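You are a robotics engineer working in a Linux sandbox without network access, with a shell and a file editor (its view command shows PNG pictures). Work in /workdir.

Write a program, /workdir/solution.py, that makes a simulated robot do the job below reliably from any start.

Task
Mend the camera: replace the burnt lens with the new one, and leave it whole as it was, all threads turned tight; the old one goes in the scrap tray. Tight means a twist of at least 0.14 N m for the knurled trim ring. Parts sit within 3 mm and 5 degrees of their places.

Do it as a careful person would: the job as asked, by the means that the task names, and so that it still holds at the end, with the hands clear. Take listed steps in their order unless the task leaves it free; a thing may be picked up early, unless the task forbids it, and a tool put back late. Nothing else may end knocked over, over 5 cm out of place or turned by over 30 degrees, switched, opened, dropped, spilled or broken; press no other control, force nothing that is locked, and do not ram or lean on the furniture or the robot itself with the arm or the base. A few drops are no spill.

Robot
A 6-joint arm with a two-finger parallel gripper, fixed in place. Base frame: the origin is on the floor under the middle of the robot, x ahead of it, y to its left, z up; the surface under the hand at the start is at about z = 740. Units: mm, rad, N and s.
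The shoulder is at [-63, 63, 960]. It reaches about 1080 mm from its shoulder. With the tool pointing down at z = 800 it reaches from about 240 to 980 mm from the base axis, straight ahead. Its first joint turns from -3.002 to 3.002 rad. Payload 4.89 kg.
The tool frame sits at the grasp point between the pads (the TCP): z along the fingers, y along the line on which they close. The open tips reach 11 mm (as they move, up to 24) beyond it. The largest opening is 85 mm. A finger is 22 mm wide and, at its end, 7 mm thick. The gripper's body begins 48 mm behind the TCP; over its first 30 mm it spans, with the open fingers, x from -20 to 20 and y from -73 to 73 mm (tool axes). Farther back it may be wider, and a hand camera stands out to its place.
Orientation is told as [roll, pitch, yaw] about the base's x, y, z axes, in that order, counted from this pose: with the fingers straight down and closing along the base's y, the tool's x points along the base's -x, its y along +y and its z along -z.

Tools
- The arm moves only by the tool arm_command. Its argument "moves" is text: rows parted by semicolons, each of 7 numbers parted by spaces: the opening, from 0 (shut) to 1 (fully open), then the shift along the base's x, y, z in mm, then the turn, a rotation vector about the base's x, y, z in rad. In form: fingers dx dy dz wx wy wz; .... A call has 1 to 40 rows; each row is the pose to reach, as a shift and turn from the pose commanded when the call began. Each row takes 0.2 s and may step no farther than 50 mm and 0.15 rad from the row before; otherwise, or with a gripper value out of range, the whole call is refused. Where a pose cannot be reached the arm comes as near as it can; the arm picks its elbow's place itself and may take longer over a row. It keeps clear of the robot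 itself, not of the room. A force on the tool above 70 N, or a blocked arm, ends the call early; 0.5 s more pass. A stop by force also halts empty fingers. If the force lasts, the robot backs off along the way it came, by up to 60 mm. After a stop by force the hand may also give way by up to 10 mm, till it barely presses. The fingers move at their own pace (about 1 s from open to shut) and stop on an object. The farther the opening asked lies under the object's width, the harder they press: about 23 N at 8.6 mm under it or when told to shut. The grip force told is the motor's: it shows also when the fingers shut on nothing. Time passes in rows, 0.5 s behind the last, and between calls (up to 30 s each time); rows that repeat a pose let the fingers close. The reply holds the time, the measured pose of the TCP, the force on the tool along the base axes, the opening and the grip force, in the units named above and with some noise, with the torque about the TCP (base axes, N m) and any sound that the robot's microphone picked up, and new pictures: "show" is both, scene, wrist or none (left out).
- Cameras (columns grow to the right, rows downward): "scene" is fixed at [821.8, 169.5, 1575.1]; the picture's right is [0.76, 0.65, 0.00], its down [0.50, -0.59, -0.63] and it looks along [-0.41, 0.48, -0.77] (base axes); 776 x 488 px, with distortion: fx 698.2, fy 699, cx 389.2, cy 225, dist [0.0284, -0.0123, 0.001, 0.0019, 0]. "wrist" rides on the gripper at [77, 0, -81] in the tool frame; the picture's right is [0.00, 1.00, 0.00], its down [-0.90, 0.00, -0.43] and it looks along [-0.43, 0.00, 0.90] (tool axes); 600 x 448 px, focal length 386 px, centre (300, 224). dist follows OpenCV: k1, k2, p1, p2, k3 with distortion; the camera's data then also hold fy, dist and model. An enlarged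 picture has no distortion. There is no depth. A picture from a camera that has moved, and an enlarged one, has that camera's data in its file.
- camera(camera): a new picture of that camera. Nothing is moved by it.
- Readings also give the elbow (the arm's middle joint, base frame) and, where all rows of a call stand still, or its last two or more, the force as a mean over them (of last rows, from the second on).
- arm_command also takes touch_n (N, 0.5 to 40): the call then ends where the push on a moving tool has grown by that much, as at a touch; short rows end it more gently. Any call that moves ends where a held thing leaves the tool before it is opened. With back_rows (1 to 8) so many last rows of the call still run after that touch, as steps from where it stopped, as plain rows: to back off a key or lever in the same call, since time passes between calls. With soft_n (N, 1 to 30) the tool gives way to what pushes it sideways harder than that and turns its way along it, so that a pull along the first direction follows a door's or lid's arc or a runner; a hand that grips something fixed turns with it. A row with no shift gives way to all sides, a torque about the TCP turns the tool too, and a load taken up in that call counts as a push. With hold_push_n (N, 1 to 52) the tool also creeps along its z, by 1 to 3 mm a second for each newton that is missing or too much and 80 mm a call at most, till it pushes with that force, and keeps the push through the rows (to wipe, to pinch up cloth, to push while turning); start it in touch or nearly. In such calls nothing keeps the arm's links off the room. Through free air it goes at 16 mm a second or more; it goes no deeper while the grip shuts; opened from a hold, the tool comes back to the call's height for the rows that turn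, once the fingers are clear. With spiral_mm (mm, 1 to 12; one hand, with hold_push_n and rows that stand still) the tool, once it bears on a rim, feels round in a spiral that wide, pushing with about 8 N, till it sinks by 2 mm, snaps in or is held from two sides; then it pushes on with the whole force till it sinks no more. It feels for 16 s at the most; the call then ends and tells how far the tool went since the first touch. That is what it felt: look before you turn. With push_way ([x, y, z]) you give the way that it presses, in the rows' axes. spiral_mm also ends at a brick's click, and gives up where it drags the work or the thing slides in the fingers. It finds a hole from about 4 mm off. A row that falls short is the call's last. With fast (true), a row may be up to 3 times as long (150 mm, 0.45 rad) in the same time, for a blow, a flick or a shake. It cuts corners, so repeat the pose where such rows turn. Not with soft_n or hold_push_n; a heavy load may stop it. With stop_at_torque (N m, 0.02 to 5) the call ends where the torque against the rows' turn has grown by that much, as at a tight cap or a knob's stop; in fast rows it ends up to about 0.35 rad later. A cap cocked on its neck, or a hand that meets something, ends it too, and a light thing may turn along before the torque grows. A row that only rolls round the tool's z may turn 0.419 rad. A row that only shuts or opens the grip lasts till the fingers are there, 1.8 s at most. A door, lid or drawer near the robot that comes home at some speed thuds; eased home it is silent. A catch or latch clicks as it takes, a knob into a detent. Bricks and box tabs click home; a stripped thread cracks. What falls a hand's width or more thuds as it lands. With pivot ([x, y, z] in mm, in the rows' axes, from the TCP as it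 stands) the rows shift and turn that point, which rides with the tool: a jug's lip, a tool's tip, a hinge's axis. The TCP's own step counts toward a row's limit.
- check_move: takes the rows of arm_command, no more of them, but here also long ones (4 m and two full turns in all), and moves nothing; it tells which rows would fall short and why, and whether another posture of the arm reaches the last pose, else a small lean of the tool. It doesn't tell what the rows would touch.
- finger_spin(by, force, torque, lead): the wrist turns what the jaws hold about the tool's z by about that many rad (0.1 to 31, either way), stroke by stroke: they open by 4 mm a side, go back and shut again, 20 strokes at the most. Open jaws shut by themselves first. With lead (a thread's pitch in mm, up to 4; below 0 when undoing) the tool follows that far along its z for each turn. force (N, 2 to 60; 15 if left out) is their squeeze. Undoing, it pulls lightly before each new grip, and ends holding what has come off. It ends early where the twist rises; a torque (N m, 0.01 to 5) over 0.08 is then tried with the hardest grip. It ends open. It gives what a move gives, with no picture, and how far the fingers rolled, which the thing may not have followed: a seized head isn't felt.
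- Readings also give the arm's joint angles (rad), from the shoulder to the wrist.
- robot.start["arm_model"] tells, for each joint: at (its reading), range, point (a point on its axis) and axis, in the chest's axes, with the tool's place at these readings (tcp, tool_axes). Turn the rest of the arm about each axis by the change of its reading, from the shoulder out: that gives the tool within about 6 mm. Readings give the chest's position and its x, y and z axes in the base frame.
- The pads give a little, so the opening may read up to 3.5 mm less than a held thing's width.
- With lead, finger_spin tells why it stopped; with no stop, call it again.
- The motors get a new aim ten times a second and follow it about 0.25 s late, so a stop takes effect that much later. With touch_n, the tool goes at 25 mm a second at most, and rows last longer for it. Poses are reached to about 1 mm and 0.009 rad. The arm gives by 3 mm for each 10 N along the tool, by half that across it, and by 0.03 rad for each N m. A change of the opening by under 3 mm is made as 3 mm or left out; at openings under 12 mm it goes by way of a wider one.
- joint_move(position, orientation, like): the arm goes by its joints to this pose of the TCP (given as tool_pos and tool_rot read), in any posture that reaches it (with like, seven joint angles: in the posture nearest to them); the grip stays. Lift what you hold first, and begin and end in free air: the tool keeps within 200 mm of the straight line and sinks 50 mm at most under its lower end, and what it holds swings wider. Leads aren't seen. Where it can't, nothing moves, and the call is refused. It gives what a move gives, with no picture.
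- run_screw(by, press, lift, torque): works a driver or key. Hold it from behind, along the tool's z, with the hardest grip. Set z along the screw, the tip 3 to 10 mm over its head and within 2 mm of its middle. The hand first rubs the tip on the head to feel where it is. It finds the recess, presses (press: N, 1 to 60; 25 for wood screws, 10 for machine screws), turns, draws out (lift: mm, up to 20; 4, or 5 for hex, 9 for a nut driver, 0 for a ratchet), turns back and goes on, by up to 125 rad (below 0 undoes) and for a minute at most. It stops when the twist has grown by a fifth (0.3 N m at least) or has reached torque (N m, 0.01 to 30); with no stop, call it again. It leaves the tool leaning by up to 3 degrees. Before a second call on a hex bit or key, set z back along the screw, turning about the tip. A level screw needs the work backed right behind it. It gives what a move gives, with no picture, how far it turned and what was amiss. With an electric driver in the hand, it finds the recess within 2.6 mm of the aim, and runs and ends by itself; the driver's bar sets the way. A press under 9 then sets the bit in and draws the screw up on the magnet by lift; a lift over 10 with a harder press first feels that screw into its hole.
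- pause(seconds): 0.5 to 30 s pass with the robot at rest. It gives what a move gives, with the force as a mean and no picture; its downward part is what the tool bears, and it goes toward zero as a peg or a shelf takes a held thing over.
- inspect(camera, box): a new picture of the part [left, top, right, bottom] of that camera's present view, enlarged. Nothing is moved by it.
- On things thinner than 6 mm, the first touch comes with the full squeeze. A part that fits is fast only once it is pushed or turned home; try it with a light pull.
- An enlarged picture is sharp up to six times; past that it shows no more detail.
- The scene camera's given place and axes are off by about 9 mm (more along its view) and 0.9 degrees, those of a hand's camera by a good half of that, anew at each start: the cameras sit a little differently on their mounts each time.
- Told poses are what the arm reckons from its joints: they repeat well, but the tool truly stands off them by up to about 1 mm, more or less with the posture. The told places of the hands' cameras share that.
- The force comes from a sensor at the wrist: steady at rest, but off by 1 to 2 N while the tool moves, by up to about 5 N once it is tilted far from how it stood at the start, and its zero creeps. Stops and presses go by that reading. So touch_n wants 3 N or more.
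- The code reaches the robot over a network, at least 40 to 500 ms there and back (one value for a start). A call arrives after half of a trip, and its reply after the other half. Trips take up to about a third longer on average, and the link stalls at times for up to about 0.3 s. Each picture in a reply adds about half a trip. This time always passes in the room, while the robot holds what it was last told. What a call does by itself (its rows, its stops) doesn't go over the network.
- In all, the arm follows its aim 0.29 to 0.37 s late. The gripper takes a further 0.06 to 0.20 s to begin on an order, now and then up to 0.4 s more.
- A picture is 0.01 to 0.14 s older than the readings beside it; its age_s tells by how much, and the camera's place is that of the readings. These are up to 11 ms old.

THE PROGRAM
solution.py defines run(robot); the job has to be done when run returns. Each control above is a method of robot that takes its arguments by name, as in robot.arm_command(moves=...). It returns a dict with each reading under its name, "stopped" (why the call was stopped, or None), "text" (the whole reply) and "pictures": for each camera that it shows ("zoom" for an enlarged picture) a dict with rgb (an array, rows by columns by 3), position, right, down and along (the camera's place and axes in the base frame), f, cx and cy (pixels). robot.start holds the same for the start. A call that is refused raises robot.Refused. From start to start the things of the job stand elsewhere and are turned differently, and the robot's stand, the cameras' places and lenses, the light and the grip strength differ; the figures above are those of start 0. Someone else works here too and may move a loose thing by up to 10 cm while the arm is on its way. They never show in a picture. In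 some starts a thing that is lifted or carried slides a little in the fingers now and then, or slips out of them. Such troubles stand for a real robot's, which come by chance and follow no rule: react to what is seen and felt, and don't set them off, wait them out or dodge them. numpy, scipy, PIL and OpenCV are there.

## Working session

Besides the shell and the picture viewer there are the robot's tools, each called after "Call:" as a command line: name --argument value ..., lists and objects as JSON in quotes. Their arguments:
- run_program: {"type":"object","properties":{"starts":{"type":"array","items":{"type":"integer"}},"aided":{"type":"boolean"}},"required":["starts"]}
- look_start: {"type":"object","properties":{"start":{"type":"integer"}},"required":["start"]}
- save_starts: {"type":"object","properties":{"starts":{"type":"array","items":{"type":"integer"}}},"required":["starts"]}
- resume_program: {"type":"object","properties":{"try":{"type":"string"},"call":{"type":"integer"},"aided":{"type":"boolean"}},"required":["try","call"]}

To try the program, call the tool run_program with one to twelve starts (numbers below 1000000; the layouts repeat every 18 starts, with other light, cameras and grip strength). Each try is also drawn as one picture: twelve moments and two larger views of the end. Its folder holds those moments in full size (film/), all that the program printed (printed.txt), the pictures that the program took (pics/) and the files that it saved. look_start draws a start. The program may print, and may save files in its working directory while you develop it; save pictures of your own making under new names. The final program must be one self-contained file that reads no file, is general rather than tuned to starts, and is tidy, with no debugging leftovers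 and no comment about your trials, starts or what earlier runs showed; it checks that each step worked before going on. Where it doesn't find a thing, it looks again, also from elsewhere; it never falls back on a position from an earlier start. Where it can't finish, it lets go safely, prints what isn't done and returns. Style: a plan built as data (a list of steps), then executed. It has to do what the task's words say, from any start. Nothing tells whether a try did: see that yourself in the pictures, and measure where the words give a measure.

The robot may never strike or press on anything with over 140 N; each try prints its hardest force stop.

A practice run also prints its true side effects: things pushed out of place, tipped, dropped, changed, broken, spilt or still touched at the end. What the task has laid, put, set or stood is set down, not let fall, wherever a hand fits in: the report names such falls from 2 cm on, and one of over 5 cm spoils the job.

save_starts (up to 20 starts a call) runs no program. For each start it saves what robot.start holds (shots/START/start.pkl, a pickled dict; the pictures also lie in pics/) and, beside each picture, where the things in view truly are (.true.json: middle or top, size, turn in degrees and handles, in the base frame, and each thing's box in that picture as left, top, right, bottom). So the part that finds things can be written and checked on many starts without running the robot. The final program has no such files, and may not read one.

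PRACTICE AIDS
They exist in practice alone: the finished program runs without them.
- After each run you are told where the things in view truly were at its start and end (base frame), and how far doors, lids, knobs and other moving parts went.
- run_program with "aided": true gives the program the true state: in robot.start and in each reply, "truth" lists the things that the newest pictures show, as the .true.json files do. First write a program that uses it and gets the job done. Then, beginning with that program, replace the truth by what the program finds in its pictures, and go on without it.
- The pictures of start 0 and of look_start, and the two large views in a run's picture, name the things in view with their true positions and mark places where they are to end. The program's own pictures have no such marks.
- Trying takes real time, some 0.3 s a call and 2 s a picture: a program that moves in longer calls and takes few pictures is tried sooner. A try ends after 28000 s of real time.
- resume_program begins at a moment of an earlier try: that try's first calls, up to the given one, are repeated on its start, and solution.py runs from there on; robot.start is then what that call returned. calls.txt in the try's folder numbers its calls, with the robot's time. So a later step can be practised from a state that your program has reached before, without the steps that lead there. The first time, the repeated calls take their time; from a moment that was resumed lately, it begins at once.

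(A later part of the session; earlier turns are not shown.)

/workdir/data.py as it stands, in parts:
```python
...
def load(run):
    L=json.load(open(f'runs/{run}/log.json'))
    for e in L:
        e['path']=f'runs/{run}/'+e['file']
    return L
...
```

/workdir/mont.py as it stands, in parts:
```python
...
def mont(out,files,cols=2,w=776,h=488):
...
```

View /workdir/pics/m.png

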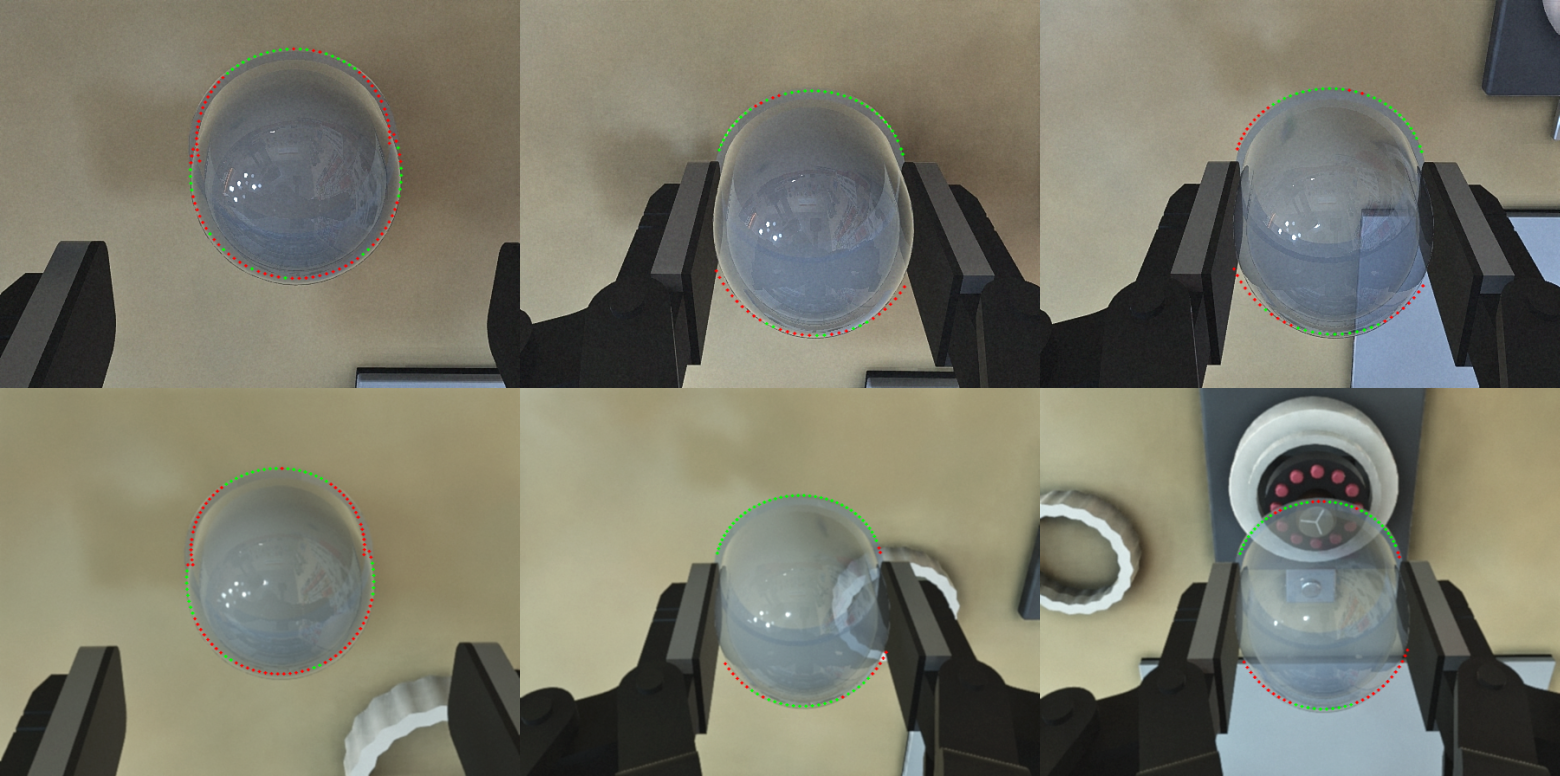

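```bash
cd /workdir && ls -la && cat src/a_vision.py
```

```text
total 128
drwxr-xr-x  7 agent agent  4096 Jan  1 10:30 .
drwxr-xr-x 22 root  root   4096 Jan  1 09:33 ..
-rw-r--r--  1 agent agent  2452 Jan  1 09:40 base.py
-rw-r--r--  1 agent agent   324 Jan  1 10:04 data.py
-rw-r--r--  1 agent agent  2415 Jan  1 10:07 dims.py
-rw-r--r--  1 agent agent  2376 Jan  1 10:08 dims2.py
-rw-r--r--  1 agent agent   702 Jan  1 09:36 exp1.py
-rw-r--r--  1 agent agent   788 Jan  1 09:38 exp2.py
-rw-r--r--  1 agent agent  2219 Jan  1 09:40 exp3.py
-rw-r--r--  1 agent agent  2232 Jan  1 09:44 exp4.py
-rw-r--r--  1 agent agent  7055 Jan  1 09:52 exp5.py
-rw-r--r--  1 agent agent  1506 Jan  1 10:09 exp6.py
-rw-r--r--  1 agent agent  1311 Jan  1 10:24 exp7.py
-rw-r--r--  1 agent agent   390 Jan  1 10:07 fix.pkl
-rw-r--r--  1 agent agent   783 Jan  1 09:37 mont.py
-rw-r--r--  1 agent agent   895 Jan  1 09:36 ov.py
drwxr-xr-x  2 agent agent  4096 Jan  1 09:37 pics
drwxr-xr-x 12 agent agent  4096 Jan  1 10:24 runs
drwxr-xr-x 20 agent agent  4096 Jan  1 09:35 shots
-rw-r--r--  1 agent agent 19678 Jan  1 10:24 solution.py
drwxr-xr-x  2 agent agent  4096 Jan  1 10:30 src
drwxr-xr-x  3 agent agent  4096 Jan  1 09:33 start0
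-rw-r--r--  1 agent agent  2776 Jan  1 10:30 t_dome.py
-rw-r--r--  1 agent agent 15915 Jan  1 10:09 vis.py
"""Replaces the burnt lens of a dome camera and puts the camera together again.

Parts are found by fitting their outlines to the edges in the pictures.  The wrist camera is
first calibrated on the camera's base, which is bolted to the bench.  Units: mm, rad, N.
"""
from dataclasses import dataclass
from functools import partial
from typing import Callable

import cv2
import numpy as np
from scipy.spatial.transform import Rotation

UP = np.array([0.0, 0.0, 1.0])
FINGERS_DOWN = np.diag([-1.0, 1.0, -1.0])
FULL_OPENING = 85.0
BENCH_HEIGHT = 740.0        # roughly; the bench is felt for its exact height
TIGHTENING_TORQUE = 0.35
THREAD_PITCH = 1.5


# ---------------------------------------------------------------- geometry

def unit(v):
    return v / np.maximum(np.linalg.norm(v, axis=-1, keepdims=True), 1e-9)


def heading(angle):
    return np.array([np.cos(angle), np.sin(angle), 0.0])


def at_height(point, z):
    return np.array([point[0], point[1], z], float)


def apart(a, b):
    """Level distance between points."""
    return np.linalg.norm(np.asarray(a)[..., :2] - np.asarray(b)[..., :2], axis=-1)


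def wrap(angle, period=2 * np.pi):
    return (angle + period / 2) % period - period / 2


def grid(radius, pace):
    """Level offsets that fill a square."""
    steps = np.arange(-np.floor(radius / pace), np.floor(radius / pace) + 1) * pace
    return np.array([[x, y, 0.0] for x in steps for y in steps])


def tip_reach(opening):
    """How far the fingertips stand beyond the TCP at an opening."""
    return float(np.interp(opening, [14, 26, 38, 48, 59, 70, 85], [24.6, 24.1, 23.1, 21.7, 19.5, 16.3, 11.0]))


class Pose:
    """A place and a turn.  A part's place is the middle of its underside."""

    def __init__(self, position, turn):
        self.position = np.array(position, float)
        self.turn = np.array(turn, float)

    @staticmethod
    def upright(position, yaw=0.0):
        return Pose(position, Rotation.from_euler("z", yaw).as_matrix())

    def apply(self, points):
        return np.asarray(points) @ self.turn.T + self.position

    def local(self, points):
        return (np.asarray(points) - self.position) @ self.turn

    def carry(self, other):
        """The pose that `other`, given in this frame, has in the base frame."""
        return Pose(self.apply(other.position), self.turn @ other.turn)

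    def relative(self, other):
        return Pose(self.local(other.position), self.turn.T @ other.turn)

    def nudged(self, step):
        return Pose(self.position + step[:3], Rotation.from_rotvec(step[3:]).as_matrix() @ self.turn)

    def shifted(self, shift):
        return Pose(self.position + shift, self.turn)

    def spun(self, angle):
        """Turned about its own axis."""
        return self.carry(Pose.upright(np.zeros(3), angle))

    @property
    def axis(self):
        return self.turn[:, 2]

    @property
    def yaw(self):
        return float(np.arctan2(self.turn[1, 0] - self.turn[0, 1], self.turn[0, 0] + self.turn[1, 1]))

    @property
    def tilt(self):
        return float(np.arccos(np.clip(self.turn[2, 2], -1, 1)))


class View:
    """A picture and its camera.  `fix` corrects the told pose: a shift and a turn in camera axes."""

    def __init__(self, picture, fix=np.zeros(6)):
        self.rgb = np.asarray(picture["rgb"], np.float32)
        self.blurs = {}
        self.covered = np.zeros(self.rgb.shape[:2], np.uint8)
        axes = np.array([picture[k] for k in ("right", "down", "along")], float)
        self.told = Pose(picture["position"], Rotation.from_matrix(axes.T).as_matrix())
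        self.focal = np.array([picture["f"], picture.get("fy", picture["f"])], float)
        self.centre = np.array([picture["cx"], picture["cy"]], float) - 0.5
        self.dist = np.array(picture.get("dist", np.zeros(5)), float)
        self.correct(fix)

    def correct(self, fix):
        self.camera = self.told.carry(Pose(fix[:3], Rotation.from_rotvec(fix[3:]).as_matrix()))
        self.eye = self.camera.position

    def project(self, points):
        local = self.camera.local(points)
        xy = local[..., :2] / np.maximum(local[..., 2:], 1.0)
        if self.dist.any():
            k1, k2, p1, p2, k3 = self.dist
            x, y = xy[..., 0], xy[..., 1]
            r = np.minimum(x * x + y * y, 1.5)
            gain = 1 + r * (k1 + r * (k2 + r * k3))
            xy = np.stack([x * gain + 2 * p1 * x * y + p2 * (r + 2 * x * x),
                           y * gain + p1 * (r + 2 * y * y) + 2 * p2 * x * y], -1)
        return xy * self.focal + self.centre

    def scale(self, point):
        """Pixels for each mm at a point."""
        return self.focal[0] / max(self.camera.local(point)[2], 1.0)

    def cover(self, corners):
        """Notes that a convex body hides what is behind it."""
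        hull = cv2.convexHull(np.clip(self.project(corners), -5000, 5000).round().astype(np.int32))
        cv2.fillConvexPoly(self.covered, hull, 1)

    def cover_fingers(self, tool, opening, margin=0.0):
        tip, pad = tip_reach(opening), opening / 2
        boxes = (((-11.5, 11.5), (pad - 0.4, pad + 8), (tip - 40, tip + 0.7)),
                 ((-12, 12), (pad + 4, pad + 18), (tip - 52, tip - 12)),
                 ((-20, 20), (pad + 5, pad + 36), (tip - 62, tip - 36)),
                 ((-22, 22), (pad - 2, 75), (tip - 72, tip - 50)))
        for box in boxes:
            xs, ys, zs = np.array(box) + [-margin, margin]
            for side in (-1, 1):
                self.cover(tool.apply([[x, side * y, z] for x in xs for y in ys for z in zs]))

    def shows(self, uv):
        """Whether picture points lie in the frame and are not hidden."""
        size = np.array(self.rgb.shape[1::-1])
        cell = np.clip(uv.round(), 0, size - 1).astype(int)
        return ((uv >= 2) & (uv <= size - 3)).all(-1) & (self.covered[cell[..., 1], cell[..., 0]] == 0)

    def blurred(self, sigma):
        sigma = round(sigma, 1)
        if sigma not in self.blurs:
            self.blurs[sigma] = cv2.GaussianBlur(self.rgb, (0, 0), sigma)
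        return self.blurs[sigma]


def sample(image, uv):
    """An image's values at a table (rows by columns by 2) of picture points."""
    return cv2.remap(image, uv.astype(np.float32), None, cv2.INTER_LINEAR, borderMode=cv2.BORDER_REPLICATE)


# ---------------------------------------------------------------- outlines
# An outline is a function of the eye's place in the part's frame.  It gives a row for each edge
# point in view: its place, the edge's direction, the direction away from the part's face, and how
# that face's colour differs from what lies beyond.

PLACE, ALONG, AWAY, SHADE = (slice(k, k + 3) for k in (0, 3, 6, 9))
ANY, LIGHTER, DARKER = np.zeros(3), np.full(3, 1 / 3), np.full(3, -1 / 3)
BLUER, GREENER, REDDER = np.array([-1.0, 0, 1]), np.array([-1.0, 1, 0]), np.array([1.0, -1, 0])


def edge(points, along, away, shade):
    return np.hstack([np.broadcast_to(v, points.shape) for v in (points, along, away, shade)])


def circle(radius, count):
    """Points round a circle, with its direction and its normal at each."""
    angle = (np.arange(count) + 0.5) * 2 * np.pi / count
    normal = np.stack([np.cos(angle), np.sin(angle), 0 * angle], 1)
    return radius * normal, np.cross(UP, normal), normal


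def rectangle(half_x, half_y, count, span=0.85):
    steps = np.tile(np.linspace(-span, span, count), 4)[:, None]
    normal = np.repeat([[1.0, 0, 0], [0, 1, 0], [-1, 0, 0], [0, -1, 0]], count, 0)
    along = np.cross(UP, normal)
    return (normal + steps * along) * [half_x, half_y, 0], along, normal


def knurl(radius, depth, teeth=20):
    corners = circle(1.0, 2 * teeth)[0] * (radius + depth * (-1.0) ** np.arange(2 * teeth))[:, None]
    sides = np.roll(corners, -1, 0) - corners
    along = unit(np.vstack([sides, sides]))
    return np.vstack([corners + 0.28 * sides, corners + 0.72 * sides]), along, np.cross(along, UP)


def inward(curve):
    return curve[0], curve[1], -curve[2]


def rim(curve, height, shade):
    return edge(curve[0] + height * UP, curve[1], curve[2], shade)


def wall(eye, curve, low, high, shade, bevel=0.0):
    """Silhouette of a wall along the part's axis: the far end where it faces the eye, else the near."""
    foot, along, normal = curve
    at_low = (((eye - foot) * normal).sum(1) > 0) == (eye[2] > (low + high) / 2)
    points = foot + np.where(at_low, low, high)[:, None] * UP
    corner = normal + np.where(at_low, -1, 1)[:, None] * UP
    graze = unit(np.cross(along, points - eye))
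    graze *= np.sign((graze * corner).sum(1))[:, None]
    return edge(points + bevel * (graze - corner), along, graze, shade)


def flanks(eye, radius, low, high, shade, count=4):
    """The two straight silhouette lines of a cylinder."""
    spread = np.arccos(min(1.0, radius / max(np.hypot(*eye[:2]), 1e-6)))
    normal = np.repeat([heading(np.arctan2(eye[1], eye[0]) + s) for s in (-spread, spread)], count, 0)
    rows = edge(radius * normal + np.tile(np.linspace(low, high, count), 2)[:, None] * UP, UP, normal, shade)
    return rows if spread > 0.3 else rows[:0]


def sight_radius(rows, eye, height):
    """How far from the axis the lines of sight to the points cross a height (inf if they don't)."""
    points = rows[:, PLACE]
    share = (height - points[:, 2]) / (eye[2] - points[:, 2] + 1e-9)
    crossing = points + share[:, None] * (eye - points)
    return np.where(share > -1e-6, np.hypot(crossing[:, 0], crossing[:, 1]), np.inf)


def beside(rows, eye, radius, low, high):
    """The points that a cylinder on the axis does not hide."""
    nearest = np.min([sight_radius(rows, eye, z) for z in np.linspace(low, high, 8)], 0)
    return rows[nearest > radius]


def base_outline(eye, closed=True):
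    plate = beside(wall(eye, rectangle(50, 45, 20), 0, 8, DARKER, bevel=3), eye, 34.5, 8, 25)
    rows = np.vstack([plate, wall(eye, circle(33, 96), 8, 25, LIGHTER)])
    if closed:
        return beside(beside(rows, eye, 31, 27, 41), eye, 24.5, 41, 66)
    socket = np.vstack([wall(eye, rectangle(15, 15, 10), 26, 29.6, DARKER),
                        wall(eye, inward(rectangle(12.5, 12.5, 10)), 26, 28.2, DARKER)])
    return np.vstack([beside(rows, eye, 26.5, 25.5, 32), rim(inward(circle(22, 64)), 31.7, LIGHTER),
                      socket[sight_radius(socket, eye, 31.7) < 21]])


def lens_outline(eye, board_shade):
    board = wall(eye, rectangle(12, 12, 16, span=0.94), 0, 5, board_shade)
    corners = np.array([[x, y, z] for x in (-12, 12) for y in (-12, 12) for z in (1.2, 2.5, 3.8)])
    facing = (eye - corners)[:, :2] * corners[:, :2] > 0
    corners = edge(corners, UP, corners * [1, 1, 0], board_shade)[facing[:, 0] != facing[:, 1]]
    rows = beside(np.vstack([board, corners]), eye, 7.6, 5.5, 23.7)
    barrel = [flanks(eye, 6.9, 10, 21, DARKER)]
    if eye[2] > 30:
        barrel.append(rim(circle(6.05, 32), 23.7, ANY))
    return np.vstack([rows, *barrel])


def lamp_outline(eye):
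    bore = wall(eye, inward(circle(7.65, 32)), 0, 7.7, DARKER)
    rows = [wall(eye, circle(19, 72), 0, 7.7, DARKER), bore[sight_radius(bore, eye, 7.7 * (eye[2] > 4)) < 7.7]]
    if eye[2] > 20:
        foot, along, normal = circle(2.1, 6)
        rows += [wall(eye, (lamp + foot, along, normal), 7.7, 9.3, REDDER) for lamp in circle(14.5, 12)[0]]
    return np.vstack(rows)


DOME = dict(flange=24.7, thick=1.5, radius=23.0, centre=16.5)


def dome_outline(eye):
    flange = wall(eye, circle(DOME["flange"], 96), 0, DOME["thick"], BLUER)
    centre = DOME["centre"] * UP
    sight = unit(eye - centre)
    across = unit(np.cross(sight, UP + [1e-6, 0, 0]))
    spokes = circle(1.0, 96)[0] @ np.array([across, np.cross(sight, across), sight])
    share = DOME["radius"] / np.linalg.norm(eye - centre)
    normal = share * sight + np.sqrt(1 - share ** 2) * spokes
    cap = edge(centre + DOME["radius"] * normal, np.cross(sight, spokes), normal, BLUER)[normal[:, 2] > 0]
    return np.vstack([flange[flange[:, :2] @ unit(eye[:2]) > -3], cap])


def trim_outline(eye, mounted=False):
    outer = knurl(28.92, 0.59)
    near, far, bore = (13.9, 0, knurl(23.6, 0.48)) if eye[2] > 7 else (0, 13.9, knurl(25.9, 0.53))
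    facing = unit(outer[0])[:, :2] @ unit(eye[:2]) > 0.15 + 28.92 / max(np.hypot(*eye[:2]), 1e-6)
    rows = np.vstack([rim(outer, near, ANY), rim(outer, far, ANY)[facing], rim(inward(bore), near, ANY)])
    return beside(rows, eye, 23.0, 14.5, 38) if mounted else rows


# ---------------------------------------------------------------- fitting

def contrast(step, shade):
    """Edge strength from a relative colour step; the first axis runs over edge points."""
    known = shade.any(1)[:, None]
    return np.where(known, np.einsum("nmc,nc->nm", step, shade), np.sqrt((step ** 2).mean(-1)))


class Trace:
    """An outline laid over a view at some pose."""

    def __init__(self, view, outline, pose, only_shown=True):
        rows = outline(pose.local(view.eye))
        uv = view.project(pose.apply(rows[:, PLACE]))
        along, away = (view.project(pose.apply(rows[:, PLACE] + 0.1 * rows[:, k])) - uv for k in (ALONG, AWAY))
        normal = unit(along)[:, ::-1] * [1, -1]
        normal *= np.sign((normal * away).sum(1))[:, None]
        keep = view.shows(uv) | (not only_shown)
        self.view, self.pose, self.scale = view, pose, view.scale(pose.position)
        self.points, self.shade = rows[keep, PLACE], rows[keep, SHADE]
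        self.uv, self.along, self.normal = uv[keep], unit(along)[keep], normal[keep]

    def seek(self, reach):
        """Finds the strongest edge within `reach` mm across each point."""
        span = int(max(3, np.ceil(reach * self.scale)))
        offsets = np.arange(-span - 2, span + 3.0)
        line = self.uv[:, None] + offsets[:, None] * self.normal[:, None]
        colours = sum(sample(self.view.blurred(0.8), line + side * self.along[:, None]) for side in (-2, 0, 2)) / 3
        colours /= colours.mean(1, keepdims=True) + 15
        slope = contrast(colours[:, :-2] - colours[:, 2:], self.shade)
        peak = (slope[:, 1:-1] >= slope[:, :-2]) & (slope[:, 1:-1] >= slope[:, 2:])
        merit = np.sqrt(np.maximum(slope[:, 1:-1], 0)) * peak * np.exp(-0.5 * (offsets[2:-2] / span) ** 2)
        best = merit.argmax(1) + 1
        before, top, after = (slope[np.arange(len(best)), best + k] for k in (-1, 0, 1))
        shift = np.clip(0.5 * (after - before) / np.maximum(2 * top - before - after, 1e-6), -1, 1)
        self.found = self.uv + (offsets[best + 1] + shift)[:, None] * self.normal
        self.weight = np.clip(top / 0.05, 0, 1) * (merit.max(1) > 0)
        return self

    def misses(self, pose):
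        """Distance in mm from each point, at a pose, to the edge found for it."""
        return ((self.view.project(pose.apply(self.points)) - self.found) * self.normal).sum(1) / self.scale

    def scores(self, shifts, slack):
        """How well the outline lies on edges after each of some shifts, to within `slack` mm."""
        every = slice(None, None, 1 + len(self.points) // 90)
        uv = self.view.project(self.pose.apply(self.points[every])[:, None] + shifts)
        gap = max(1.2, slack * self.scale)
        image = self.view.blurred(max(0.8, round(gap) / 2))
        inner, outer = (sample(image, uv + side * gap * self.normal[every, None]) for side in (-1, 1))
        strength = np.tanh(contrast((inner - outer) / ((inner + outer) / 2 + 15), self.shade[every]) / 0.15)
        shown = self.view.shows(uv)
        return (strength * shown).sum(0) / np.maximum(shown.sum(0), 0.6 * len(uv))


def solve(residuals, count, softness, rounds=4):
    """Robust least squares; `residuals(x)` gives the misses, their weights and the prior terms."""
    x = np.zeros(count)
    for _ in range(rounds):
        misses, weights, priors = residuals(x)
        weights = np.concatenate([weights / np.sqrt(1 + (misses / softness) ** 2), np.ones(len(priors))])
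        value = np.concatenate([misses, priors])
        slopes = [(np.concatenate(residuals(x + step)[::2]) - value) / 1e-4 for step in np.eye(count) * 1e-4]
        x -= np.linalg.lstsq(np.array(slopes).T * weights[:, None], value * weights, rcond=None)[0]
    return x


def agreement(view, outline, pose):
    """The share of an outline that lies on the strongest edge near it."""
    trace = Trace(view, outline, pose)
    if len(trace.uv) < 20:
        return 0.0
    trace.seek(max(1.2, 4 / trace.scale))
    return float(np.mean(trace.weight * (np.abs(trace.misses(pose)) < max(0.3, 1 / trace.scale))))


def fit(view, outline, pose, freedom, reaches=(2.0, 1.2, 0.7, 0.4)):
    """Pulls a pose onto the picture's edges.  Each row of `freedom` is a likely shift and turn."""
    amounts = np.zeros(len(freedom))
    for reach in reaches:
        trace = Trace(view, outline, pose.nudged(amounts @ freedom))
        if len(trace.uv) < 20:
            return pose, 0.0
        trace.seek(reach)

        def residuals(x):
            return trace.misses(pose.nudged((amounts + x) @ freedom)), trace.weight, 0.3 * (amounts + x)

        amounts = amounts + solve(residuals, len(freedom), max(0.25 * reach, 0.4 / trace.scale), 3)
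    pose = pose.nudged(amounts @ freedom)
    return pose, agreement(view, outline, pose)


def match(view, outline, poses, shifts, slack, count=1, spacing=6.0):
    """The best few of all the poses moved by all the shifts, as (score, pose), no two close together."""
    found = []
    for pose in poses:
        scores = Trace(view, outline, pose, only_shown=False).scores(shifts, slack)
        found.append((float(scores.max()), pose.shifted(shifts[scores.argmax()])))
    best = []
    for score, pose in sorted(found, key=lambda item: -item[0]):
        if all(np.linalg.norm(pose.position - other.position) >= spacing for _, other in best):
            best.append((score, pose))
            if len(best) == count:
                break
    return best


def sweep(view, outline, centre, radius, yaws, pace=2.5, count=4):
    """Likely places of an upright thing round a point."""
    cells = centre + grid(radius + 20, 40)
    cells = cells[apart(cells, centre) < radius + 25]
    margin = np.array([-30, -30]), np.array(view.rgb.shape[1::-1]) + 30
    cells = cells[((view.project(cells) > margin[0]) & (view.project(cells) < margin[1])).all(1)]
    poses = [Pose.upright(cell, yaw) for cell in cells for yaw in yaws]
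    return match(view, outline, poses, grid(20, pace), 0.6 * pace, count, spacing=15)


LEVEL = np.diag([3, 3, 0.3, 0.002, 0.002, 0.15])      # a thing that stands at a known height
LOOSE = np.diag([3, 3, 5, 0.1, 0.1, 0.15])


def calibrate(sightings, base, fix, reaches):
    """Finds the camera's fix and the base's place from views of the base: (view, outline, rough pose)."""
    scale = np.array([1, 1, 1, 0.01, 0.01, 0.01])
    for reach in reaches:
        traces = [Trace(view, outline, rough or base).seek(reach) for view, outline, rough in sightings]
        weights = np.concatenate([trace.weight for trace in traces])

        def stepped(x):
            return fix + x[:6] * scale, base.nudged(np.array([x[6], x[7], 0, 0, 0, x[8]]) * scale)

        def residuals(x):
            new_fix, new_base = stepped(x)
            for trace in traces:
                trace.view.correct(new_fix)
            return np.concatenate([t.misses(new_base) for t in traces]), weights, new_fix / scale * 0.05

        step = solve(residuals, 9, 0.25 * reach, 8)
        residuals(step)
        fix, base = stepped(step)
        sightings = [(view, outline, None) for view, outline, _ in sightings]
    return fix, base, [agreement(view, outline, base) for view, outline, _ in sightings]
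```

```bash
cd /workdir && cat base.py && cat exp5.py && cat data.py && cat t_dome.py && cat mont.py && ls runs shots
```

```text
import numpy as np, cv2
from scipy.spatial.transform import Rotation as Rot
R0=np.diag([-1.,1,-1])
def proj(pic,P):
    d=np.atleast_2d(P)-pic['position']
    x=d@pic['right'];y=d@pic['down'];z=d@pic['along']
    x=x/z;y=y/z
    if 'dist' in pic:
        k1,k2,p1,p2,k3=pic['dist'];r=x*x+y*y;g=1+k1*r+k2*r*r+k3*r**3
        x,y=x*g+2*p1*x*y+p2*(r+2*x*x),y*g+p1*(r+2*y*y)+2*p2*x*y
    return np.stack([pic['cx']+pic['f']*x,pic['cy']+pic.get('fy',pic['f'])*y],-1)
class Arm:
    def __init__(s,robot):
        s.r=robot;s.last=robot.start
        s.p=np.array(robot.start['tool_pos'],float);s.R=Rot.from_euler('xyz',robot.start['tool_rot']);s.g=1.0
    def show(s,r,tag=''):
        s.last=r
        extra=[l[:110] for l in r['text'].split('\n') if l.split(':')[0] not in ('time_s','tool_pos','tool_rot','force','torque','opening','grip_force','joint angles','elbow','chest position','chest axes',"joints allow a turn about the tool's z of",'mean force')]
        print(tag,r.get('tool_pos'),r.get('tool_rot'),'F',r.get('mean force',r.get('force')),'T',r.get('torque'),'op',r.get('opening'),r.get('grip_force'),*extra)
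        return r
    def sync(s):
        s.p=np.array(s.last['tool_pos'],float);s.R=Rot.from_euler('xyz',s.last['tool_rot'])
    def go(s,p=None,yaw=None,g=None,step=40,hold=0,R=None,tag='go',**kw):
        p=s.p if p is None else np.array(p,float)
        if R is None: R=s.R if yaw is None else Rot.from_euler('z',yaw)
        if g is not None: s.g=g/85
        d=p-s.p;w=(R*s.R.inv()).as_rotvec()
        n=int(max(1,np.ceil(np.linalg.norm(d)/step),np.ceil(np.linalg.norm(w)/.14)))
        rows=[[s.g,*(d*k/n),*(w*k/n)] for k in range(1,n+1)]
        rows+=[rows[-1]]*hold
        r=s.r.arm_command(moves=';'.join(' '.join('%.4f'%v for v in row) for row in rows),**kw)
        s.p=p;s.R=R
        s.show(r,tag)
        if r['stopped']: s.sync()
        return r
    def zoom(s,P,half,cam='wrist'):
        pic=s.r.camera(camera=cam)['pictures'][cam]
        u,v=proj(pic,P)[0]
        H,W=pic['rgb'].shape[:2]
        return s.r.inspect(camera=cam,box=[int(max(0,u-half*4/3)),int(max(0,v-half)),int(min(W,u+half*4/3)),int(min(H,v+half))])['pictures']['zoom']
def T(r,name):
    for t in r['truth'] if isinstance(r['truth'],list) else r['truth']['things']:
        if t['name']==name: return t

def TT(r,*names):
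    for n in names:
        t=T(r,n)
        print('   TRUE',n,t and (t['centre'],t['yaw'],t['tilt'],t['foot_top_z']))
import json
class Slip(Exception): pass
def run(robot):
    a=Arm(robot)
    log=[]
    known={}
    m=robot.start['pictures']['wrist']
    def upd(r,tag):
        for t in r.get('truth') or []:
            o=known.get(t['name'])
            if o and 'centre' in t and t['name']!=held[0] and np.linalg.norm(np.subtract(o['centre'],t['centre']))>6: print('  MOVED',tag,t['name'],o['centre'],t['centre'],t['yaw'],t['tilt'],'tool',a.p.round())
            known[t['name']]=t
    held=[None]
    def show(r,tag=''):
        a.last=r; upd(r,tag)
        if r['stopped'] and 'as much as was asked' not in r['stopped']: print(tag,'STOP',r['stopped'],r['tool_pos'],r['opening'])
        for l in r['text'].split('\n'):
            if 'sound' in l or 'heard' in l or 'reach' in l: print('  ',tag,l[:150])
        return r
    a.show=show
    def zoom(P,rad,tag):
        Rt=a.R.as_matrix()@R0
        pic=dict(position=a.p+Rt@[77,0,-80.5],right=Rt@[0,1,0],down=Rt@[-.9024,0,-.4308],along=Rt@[-.4308,0,.9024],f=386.5,cx=300,cy=224)
        u,v=proj(pic,P)[0];h=386.5*rad/((P-pic['position'])@pic['along'])
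        r=robot.inspect(camera='wrist',box=[int(max(0,u-h*4/3)),int(max(0,v-h)),int(min(600,u+h*4/3)),int(min(448,v+h))])
        upd(r,tag);keep(r,tag);return r
    def keep(r,tag):
        for k,p in r['pictures'].items():
            n=len(log)
            cv2.imwrite(f'd{n:03d}.png',p['rgb'][...,::-1])
            log.append(dict(tag=tag,cam=k,file=f'd{n:03d}.png',pic={q:(v.tolist() if hasattr(v,'tolist') else v) for q,v in p.items() if q!='rgb'},truth=dict(known),tool_pos=a.last['tool_pos'],tool_rot=a.last['tool_rot'],opening=a.last['opening']))
    def look(tag):
        r=robot.camera(camera='wrist');upd(r,tag);keep(r,tag);return r
    def go(p=None,**k):
        if p is not None: a.sync() if not k.pop('nosync',False) else None; a.R=Rot.from_euler('z',a.R.as_euler('xyz')[2]) if False else a.R
        if k.get('yaw') is None: k['yaw']=yaw[0]
        yaw[0]=k['yaw']
        r=a.go(p,**k)
        if held[0] and r['stopped'] and 'as much as' not in r['stopped']: raise Slip()
        return r
    yaw=[0.]
    def rel(tag):
        t=known[held[0]];print('  ',tag,held[0],'rel',np.subtract(t['centre'],a.last['tool_pos']).round(1),'yaw',t['yaw'],'tilt',t['tilt'],'op',a.last['opening'],a.last['grip_force'])
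    upd(robot.start,'start')
    C=np.array(known['clear dome']['centre'][:2])
    L=np.array(known['new lens']['centre'][:2]);Tr=np.array(known['wdc scrap']['top'][:2])
    spots=[]
    for i in range(3):
        best=None
        for x in range(-250,200,10):
            for y in range(-230,0,10):
                q=C+[x,y]
                if np.linalg.norm(q-[60,0])>870 or (x>50 and y>-140) or np.hypot(x,y)<115 or np.linalg.norm(q-L)<75 or np.linalg.norm(q-Tr)<130 or any(np.linalg.norm(q-s)<85 for s in spots) or x<-200: continue
                if best is None or np.hypot(x,y)<np.linalg.norm(best-C): best=q
        spots.append(best)
    P={'knurled trim ring':(59,14,21.0,72,48),'clear dome':(46,39.5,28,65,36),'lamp ring':(38,8,23.8,52,28),'burnt lens':(14,24,34,28,0),'new lens':(14,24,34,28,0)}
    def inhand(tag):
        t=known[held[0]];zoom(a.p+[0,0,-P[held[0]][2]+P[held[0]][1]/2],45 if 'lens' not in held[0] else 28,tag);rel(tag)
    def pick(name,inside=False):
        w,h,gz,go_,gc=P[name]
        for k in range(4):
            t=known[name];c=np.array(t['centre'][:2]);z=t['foot_top_z'][0]
            y=0 if name!='new lens' else np.radians((t['yaw']+45)%90-45)
            go([*a.p[:2],850]);go([*c,850],yaw=y,g=go_);look('over '+name)
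            if np.linalg.norm(known[name]['centre'][:2]-c)>2: continue
            if not inside:
                go([*c,z+h+35]);zoom(np.array([*c,z+h/2]),45,'near '+name)
                if np.linalg.norm(known[name]['centre'][:2]-c)>2: continue
            if known[name]['tilt']>10: print('TIPPED',known[name]);raise SystemExit
            break
        go([*c,z+gz+(0 if not inside or name!='knurled trim ring' else -1.5)],hold=1)
        go(g=gc,hold=3);held[0]=name
        if inside and name=='knurled trim ring':
            for i in range(3):
                r=robot.finger_spin(by=-25,force=30,lead=-1.5);show(r,'spin');print('  spin',r['tool_pos'],r['tool_rot'],r['fingers rolled'],r['strokes'],r['opening'],r['grip_force'])
                if r['stopped']: break
            a.sync();yaw[0]=r['tool_rot'][2];j=r['joint angles'];full=j[0]-j[6]
        inhand('gripped')
        go([*c,850]);inhand('lifted')
        if inside and name=='knurled trim ring':
            go(yaw=full/2);go(yaw=0)
    def place(xy,z,push=0):
        name=held[0];w,h,gz,go_,gc=P[name]
        go([*xy,850],yaw=0);inhand('carried')
        t=known[name];off=np.subtract(t['centre'][:2],a.last['tool_pos'][:2]);off[np.abs(off)<1]=0
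        go([*(xy-off),(z+gz+10) if z<750 else {'new lens':815,'lamp ring':818,'clear dome':822,'knurled trim ring':836}[name]],hold=1)
        go([*(xy-off),a.p[2]],hold=1);inhand('low')
        r=go([*(xy-off),z+gz-8],touch_n=4);inhand('down')
        if push: a.go(a.p-[0,0,push],hold=2);inhand('pushed');a.go(a.p+[0,0,push-1],hold=1)
        if name=='knurled trim ring' and z>750:
            for i in range(3):
                r=robot.finger_spin(by=20,force=30,lead=1.5,torque=.25);show(r,'spin');print('  spin',r['text'].replace('\n',' | '))
                if r['stopped']: break
            a.sync();yaw[0]=r['tool_rot'][2];held[0]=None
            look('tight');print(known[name])
            go([*xy,850],g=80);return
        held[0]=None
        go(g=go_,hold=2);go([*xy,850]);look('placed '+name);print('  placed',name,known[name]['centre'],known[name]['yaw'],known[name]['tilt'])
    try:
        mid=C+[-70,-110]
        go([*mid,960]);look('survey')
        for y,z in ((0,870),(-1.5,840),(0,840),(1.5,840),(3.0,840),(1.5,870)):
            if y==0 and z==870: go([*C,z],yaw=y);look('first')
            else: go([*C,z],yaw=y)
            zoom(np.array([*C,755]),75,'cal')
        def job(name,inside,xy,z,push=0):
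            for k in range(3):
                try:
                    pick(name,inside);place(xy,z,push);return
                except Slip:
                    print('SLIP',name,a.last['tool_pos']);held[0]=None;a.sync();a.g=1
                    a.go([*a.p[:2],860]);look('slip');r=robot.camera(camera='scene');upd(r,'slip');keep(r,'slip');print(known[name]);inside=False
        job('knurled trim ring',True,spots[0],740)
        job('clear dome',True,spots[1],740)
        job('lamp ring',True,spots[2],740)
        job('burnt lens',True,np.array(known['wdc scrap']['top'][:2]),744)
        r=robot.camera(camera='scene');upd(r,'apart');keep(r,'apart')
        go([*mid,960]);look('survey2')
        go([*C,850]);zoom(np.array([*C,768]),45,'socket')
        job('new lens',False,C,766,5)
        job('lamp ring',False,C,772)
        job('clear dome',False,C,772)
        job('knurled trim ring',False,C,770)
        look('end')
    except SystemExit: pass
    finally:
        json.dump(log,open('log.json','w'))
import json,cv2,numpy as np,glob
def load(run):
    L=json.load(open(f'runs/{run}/log.json'))
    for e in L:
        e['path']=f'runs/{run}/'+e['file']
    return L
def pic(e):
    p={k:(np.array(v) if isinstance(v,list) else v) for k,v in e['pic'].items()}
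    p['rgb']=cv2.imread(e['path'])[...,::-1].copy()
    return p
import sys;sys.path.insert(0,'src')
from a_vision import *
import a_vision as V
from data import *
from mont import mont
import pickle
def toolpose(e): return Pose(e['tool_pos'],Rotation.from_euler('xyz',e['tool_rot']).as_matrix()@FINGERS_DOWN)
def draw(v,outline,pose,reach=1.2):
    t=Trace(v,outline,pose).seek(reach)
    im=np.clip(v.rgb*(130/v.rgb.mean())**.7,0,255).astype(np.uint8)[...,::-1].copy()
    for p,m,w in zip(t.uv,t.misses(pose),t.weight):
        cv2.circle(im,tuple(int(round(q*16)) for q in p),20,(0,255,0) if abs(m)<max(.3,1/t.scale) and w>.5 else (0,0,255),-1,cv2.LINE_AA,4)
    return im
if __name__=='__main__':
    S=[];ims=[]
    for run in ('007_start1','007_start14'):
        A=load(run);c=A[2]['truth']['clear dome']['centre'];sg=[]
        for e in A:
            if e['tag'] in('cal','socket'):
                v=View(pic(e));o=partial(base_outline,closed=e['tag']=='cal');v.cover_fingers(toolpose(e),e['opening'],6)
                s,p=match(v,o,[Pose.upright([*c[:2],740+dz]) for dz in(-10,0,10)],grid(20,2),1.5)[0]
                p,q=fit(v,o,p,np.diag([3,3,8,.01,.01,.1]),(4,2.5,1.5,.8));sg.append((v,o,p))
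        fix,base,ag=calibrate(sg,Pose.upright([*c[:2],740]),np.zeros(6),(1,1,.6,.5));print(fix.round(4),base.position,base.yaw,np.round(ag,2))
        for i in (57,58,59,17,19,20):
            e=A[i];v=View(pic(e),fix);v.cover_fingers(toolpose(e),e['opening']);t=e['truth']['clear dome']
            S.append(dict(v=v,pose=Pose.upright([*t['centre'][:2],t['foot_top_z'][0]]),table=i in(57,58,20),tool=toolpose(e),held=i!=57))
    names=['flange','radius','centre']
    for it,reach in enumerate((2,1.5,1,1,.6,.5,.4)):
        T=[Trace(s['v'],dome_outline,s['pose']).seek(reach) for s in S]
        D0=dict(DOME);P0=[t.points.copy() for t in T]
        def res(x,keep=False):
            m=[];w=[];pr=[];d=x[3*len(S):]
            for k,(s,t,p0) in enumerate(zip(S,T,P0)):
                pose=s['pose'].shifted(x[3*k:3*k+3]);fl=p0[:,2]<5;p=p0.copy()
                p[fl,:2]*=1+d[0]/D0['flange'];c=D0['centre']*UP;p[~fl]=c+d[2]*UP+(p0[~fl]-c)*(1+d[1]/D0['radius'])
                t.points=p;m.append(t.misses(pose));w.append(t.weight);pr+=[(pose.position[2]-740)*(5 if s['table'] else 0)]
                if keep: s['pose']=pose
            if keep:
                for n,q in zip(names,d): DOME[n]=D0[n]+q
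            return np.concatenate(m),np.concatenate(w),np.array(pr+list(d*.05))
        x=solve(res,3*len(S)+3,reach*.2,4);m,w,_=res(x,True)
    print(np.median(np.abs(m)),DOME)
    for s in S: print(s['pose'].position.round(2),s['tool'].local(s['pose'].position).round(2),round(agreement(s['v'],dome_outline,s['pose']),2))
    mont('pics/m.png',[draw(S[i]['v'],dome_outline,S[i]['pose']) for i in (0,1,2,6,8,9)],3,520,388)
import sys,cv2,numpy as np
def mont(out,files,cols=2,w=776,h=488):
    ims=[]
    for f in files:
        im=cv2.imread(f) if isinstance(f,str) else f
        s=min(w/im.shape[1],h/im.shape[0]); im=cv2.resize(im,None,fx=s,fy=s,interpolation=cv2.INTER_AREA if s<1 else cv2.INTER_CUBIC)
        c=np.zeros((h,w,3),np.uint8); c[:min(h,im.shape[0]),:min(w,im.shape[1])]=im[:h,:w]
        if isinstance(f,str): cv2.putText(c,'/'.join(f.split('/')[-3:]).replace('pics/',''),(5,15),0,.5,(0,255,255),1)
        ims.append(c)
    while len(ims)%cols: ims.append(np.zeros((h,w,3),np.uint8))
    cv2.imwrite(out,np.vstack([np.hstack(ims[i:i+cols]) for i in range(0,len(ims),cols)]))
if __name__=='__main__':
    mont(sys.argv[1],sys.argv[5:],int(sys.argv[2]),int(sys.argv[3]),int(sys.argv[4]))
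runs:
002_start1
003_start0
004_start0
005_start0
006_start0
007_start1
007_start14
008_start14
009_start14
010_start14

shots:
0
1
10
11
12
13
14
15
16
17
2
3
4
5
6
7
8
9
```

```bash
cd /workdir && python3 - <<'E'
from data import *
A=load('007_start14')
for i,e in enumerate(A): print(i,e['tag'],e['cam'],np.round(e['tool_pos']),e['opening'],end=' | ')
from mont import mont
mont('pics/m.png',[A[i]['path'] for i in (0,2,17,19,57,58)],3,600,448)
E
cat shots/3/pics/*wrist*.true.json | head -c 2500; ls shots/3 shots/3/pics
```

```text
0 survey wrist [489. 650. 959.] 85.2 | 1 first wrist [560. 760. 872.] 85.2 | 2 cal zoom [560. 760. 872.] 85.2 | 3 cal zoom [561. 760. 839.] 85.2 | 4 cal zoom [559. 760. 840.] 85.2 | 5 cal zoom [560. 760. 840.] 85.2 | 6 cal zoom [560. 760. 840.] 85.2 | 7 cal zoom [559. 760. 870.] 85.2 | 8 over knurled trim ring wrist [561. 760. 850.] 72.4 | 9 gripped zoom [560. 760. 796.] 58.8 | 10 lifted zoom [560. 760. 850.] 58.8 | 11 carried zoom [599. 650. 850.] 58.8 | 12 low zoom [600. 649. 771.] 58.8 | 13 down zoom [600. 651. 761.] 58.8 | 14 placed knurled trim ring wrist [599. 650. 850.] 72.0 | 15 over clear dome wrist [560. 760. 850.] 65.3 | 16 gripped zoom [559. 761. 800.] 44.5 | 17 lifted zoom [560. 759. 849.] 44.5 | 18 carried zoom [530. 600. 850.] 44.5 | 19 low zoom [530. 600. 778.] 44.5 | 20 down zoom [530. 600. 768.] 44.5 | 21 placed clear dome wrist [530. 600. 850.] 65.3 | 22 over lamp ring wrist [559. 760. 850.] 52.4 | 23 gripped zoom [560. 760. 796.] 38.0 | 24 lifted zoom [560. 760. 850.] 38.0 | 25 carried zoom [680. 610. 850.] 38.0 | 26 low zoom [680. 610. 774.] 38.0 | 27 down zoom [680. 610. 764.] 38.0 | 28 placed lamp ring wrist [680. 610. 850.] 52.0 | 29 over burnt lens wrist [559. 760. 849.] 27.9 | 30 gripped zoom [561. 760. 800.] 14.0 |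 31 lifted zoom [560. 760. 850.] 14.0 | 32 carried zoom [390. 810. 850.] 14.0 | 33 low zoom [391. 810. 788.] 14.0 | 34 down zoom [391. 810. 778.] 14.0 | 35 placed burnt lens wrist [390. 810. 850.] 27.6 | 36 apart scene [390. 810. 850.] 27.6 | 37 survey2 wrist [490. 649. 960.] 27.6 | 38 socket zoom [560. 761. 849.] 27.6 | 39 over new lens wrist [456. 645. 850.] 27.6 | 40 near new lens zoom [456. 645. 799.] 27.6 | 41 gripped zoom [456. 645. 773.] 14.0 | 42 lifted zoom [456. 645. 850.] 14.0 | 43 carried zoom [560. 761. 850.] 14.0 | 44 low zoom [560. 760. 815.] 14.0 | 45 down zoom [560. 760. 799.] 14.0 | 46 pushed zoom [560. 760. 799.] 14.0 | 47 placed new lens wrist [560. 760. 849.] 27.6 | 48 over lamp ring wrist [680. 609. 850.] 52.8 | 49 near lamp ring zoom [679. 610. 783.] 52.8 | 50 gripped zoom [680. 610. 763.] 38.0 | 51 lifted zoom [680. 610. 850.] 38.0 | 52 carried zoom [560. 759. 850.] 38.0 | 53 low zoom [560. 761. 818.] 38.0 | 54 down zoom [560. 760. 795.] 38.0 | 55 placed lamp ring wrist [559. 760. 850.] 52.0 | 56 over clear dome wrist [530. 600. 850.] 64.7 | 57 near clear dome zoom [530. 600. 814.] 64.7 | 58 gripped zoom [531. 600. 769.] 44.5 | 59 lifted zoom [530. 600. 850.] 44.5 | 60 carried zoom [559. 760. 850.] 43.9 | 61 low zoom [560. 760. 822.] 43.9 | 62 down zoom [560. 760. 801.] 43.9 | 63 placed clear dome wrist [560. 760. 850.] 65.7 | 64 over knurled trim ring wrist [600. 650. 850.] 72.4 | 65 near knurled trim ring zoom [600. 650. 789.] 72.4 | 66 gripped zoom [600. 650. 761.] 58.8 | 67 lifted zoom [600. 650. 850.] 58.8 | 68 carried zoom [561. 759. 851.] 58.8 | 69 low zoom [560. 760. 836.] 58.8 | 70 down zoom [560. 760. 804.] 58.8 | 71 tight wrist [559. 760. 814.] 66.4 | 72 end wrist [560. 760. 850.] 80.9 | {"time_s": 0.0, "things": [{"name": "new lens", "centre":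 [723.0, 554.0, 752.0], "size": [24.0, 24.0, 24.0], "yaw": -93.0, "tilt": 0, "foot_top_z": [740.0, 764.0]}, {"name": "lamp ring", "centre": [660.0, 660.0, 776.0], "size": [38.0, 38.0, 8.0], "yaw": 0.0, "tilt": 0, "foot_top_z": [772.0, 780.0]}, {"name": "clear dome", "centre": [660.0, 660.0, 792.0], "size": [51.0, 51.0, 40.0], "yaw": 0.0, "tilt": 0, "foot_top_z": [772.0, 811.0]}, {"name": "knurled trim ring", "centre": [660.0, 660.0, 774.0], "size": [59.0, 59.0, 14.0], "yaw": 0.0, "tilt": 0, "foot_top_z": [767.0, 781.0]}, {"name": "burnt lens", "centre": [660.0, 660.0, 778.0], "size": [24.0, 24.0, 24.0], "yaw": 0.0, "tilt": 0, "foot_top_z": [766.0, 790.0]}, {"name": "wdc scrap", "top": [567.0, 510.0, 744.0], "size": [114.0, 104.0], "yaw": -9.0}]}shots/3:
pics
start.pkl

shots/3/pics:
000_scene.json
000_scene.png
000_scene.true.json
000_wrist.json
000_wrist.png
000_wrist.true.json
```

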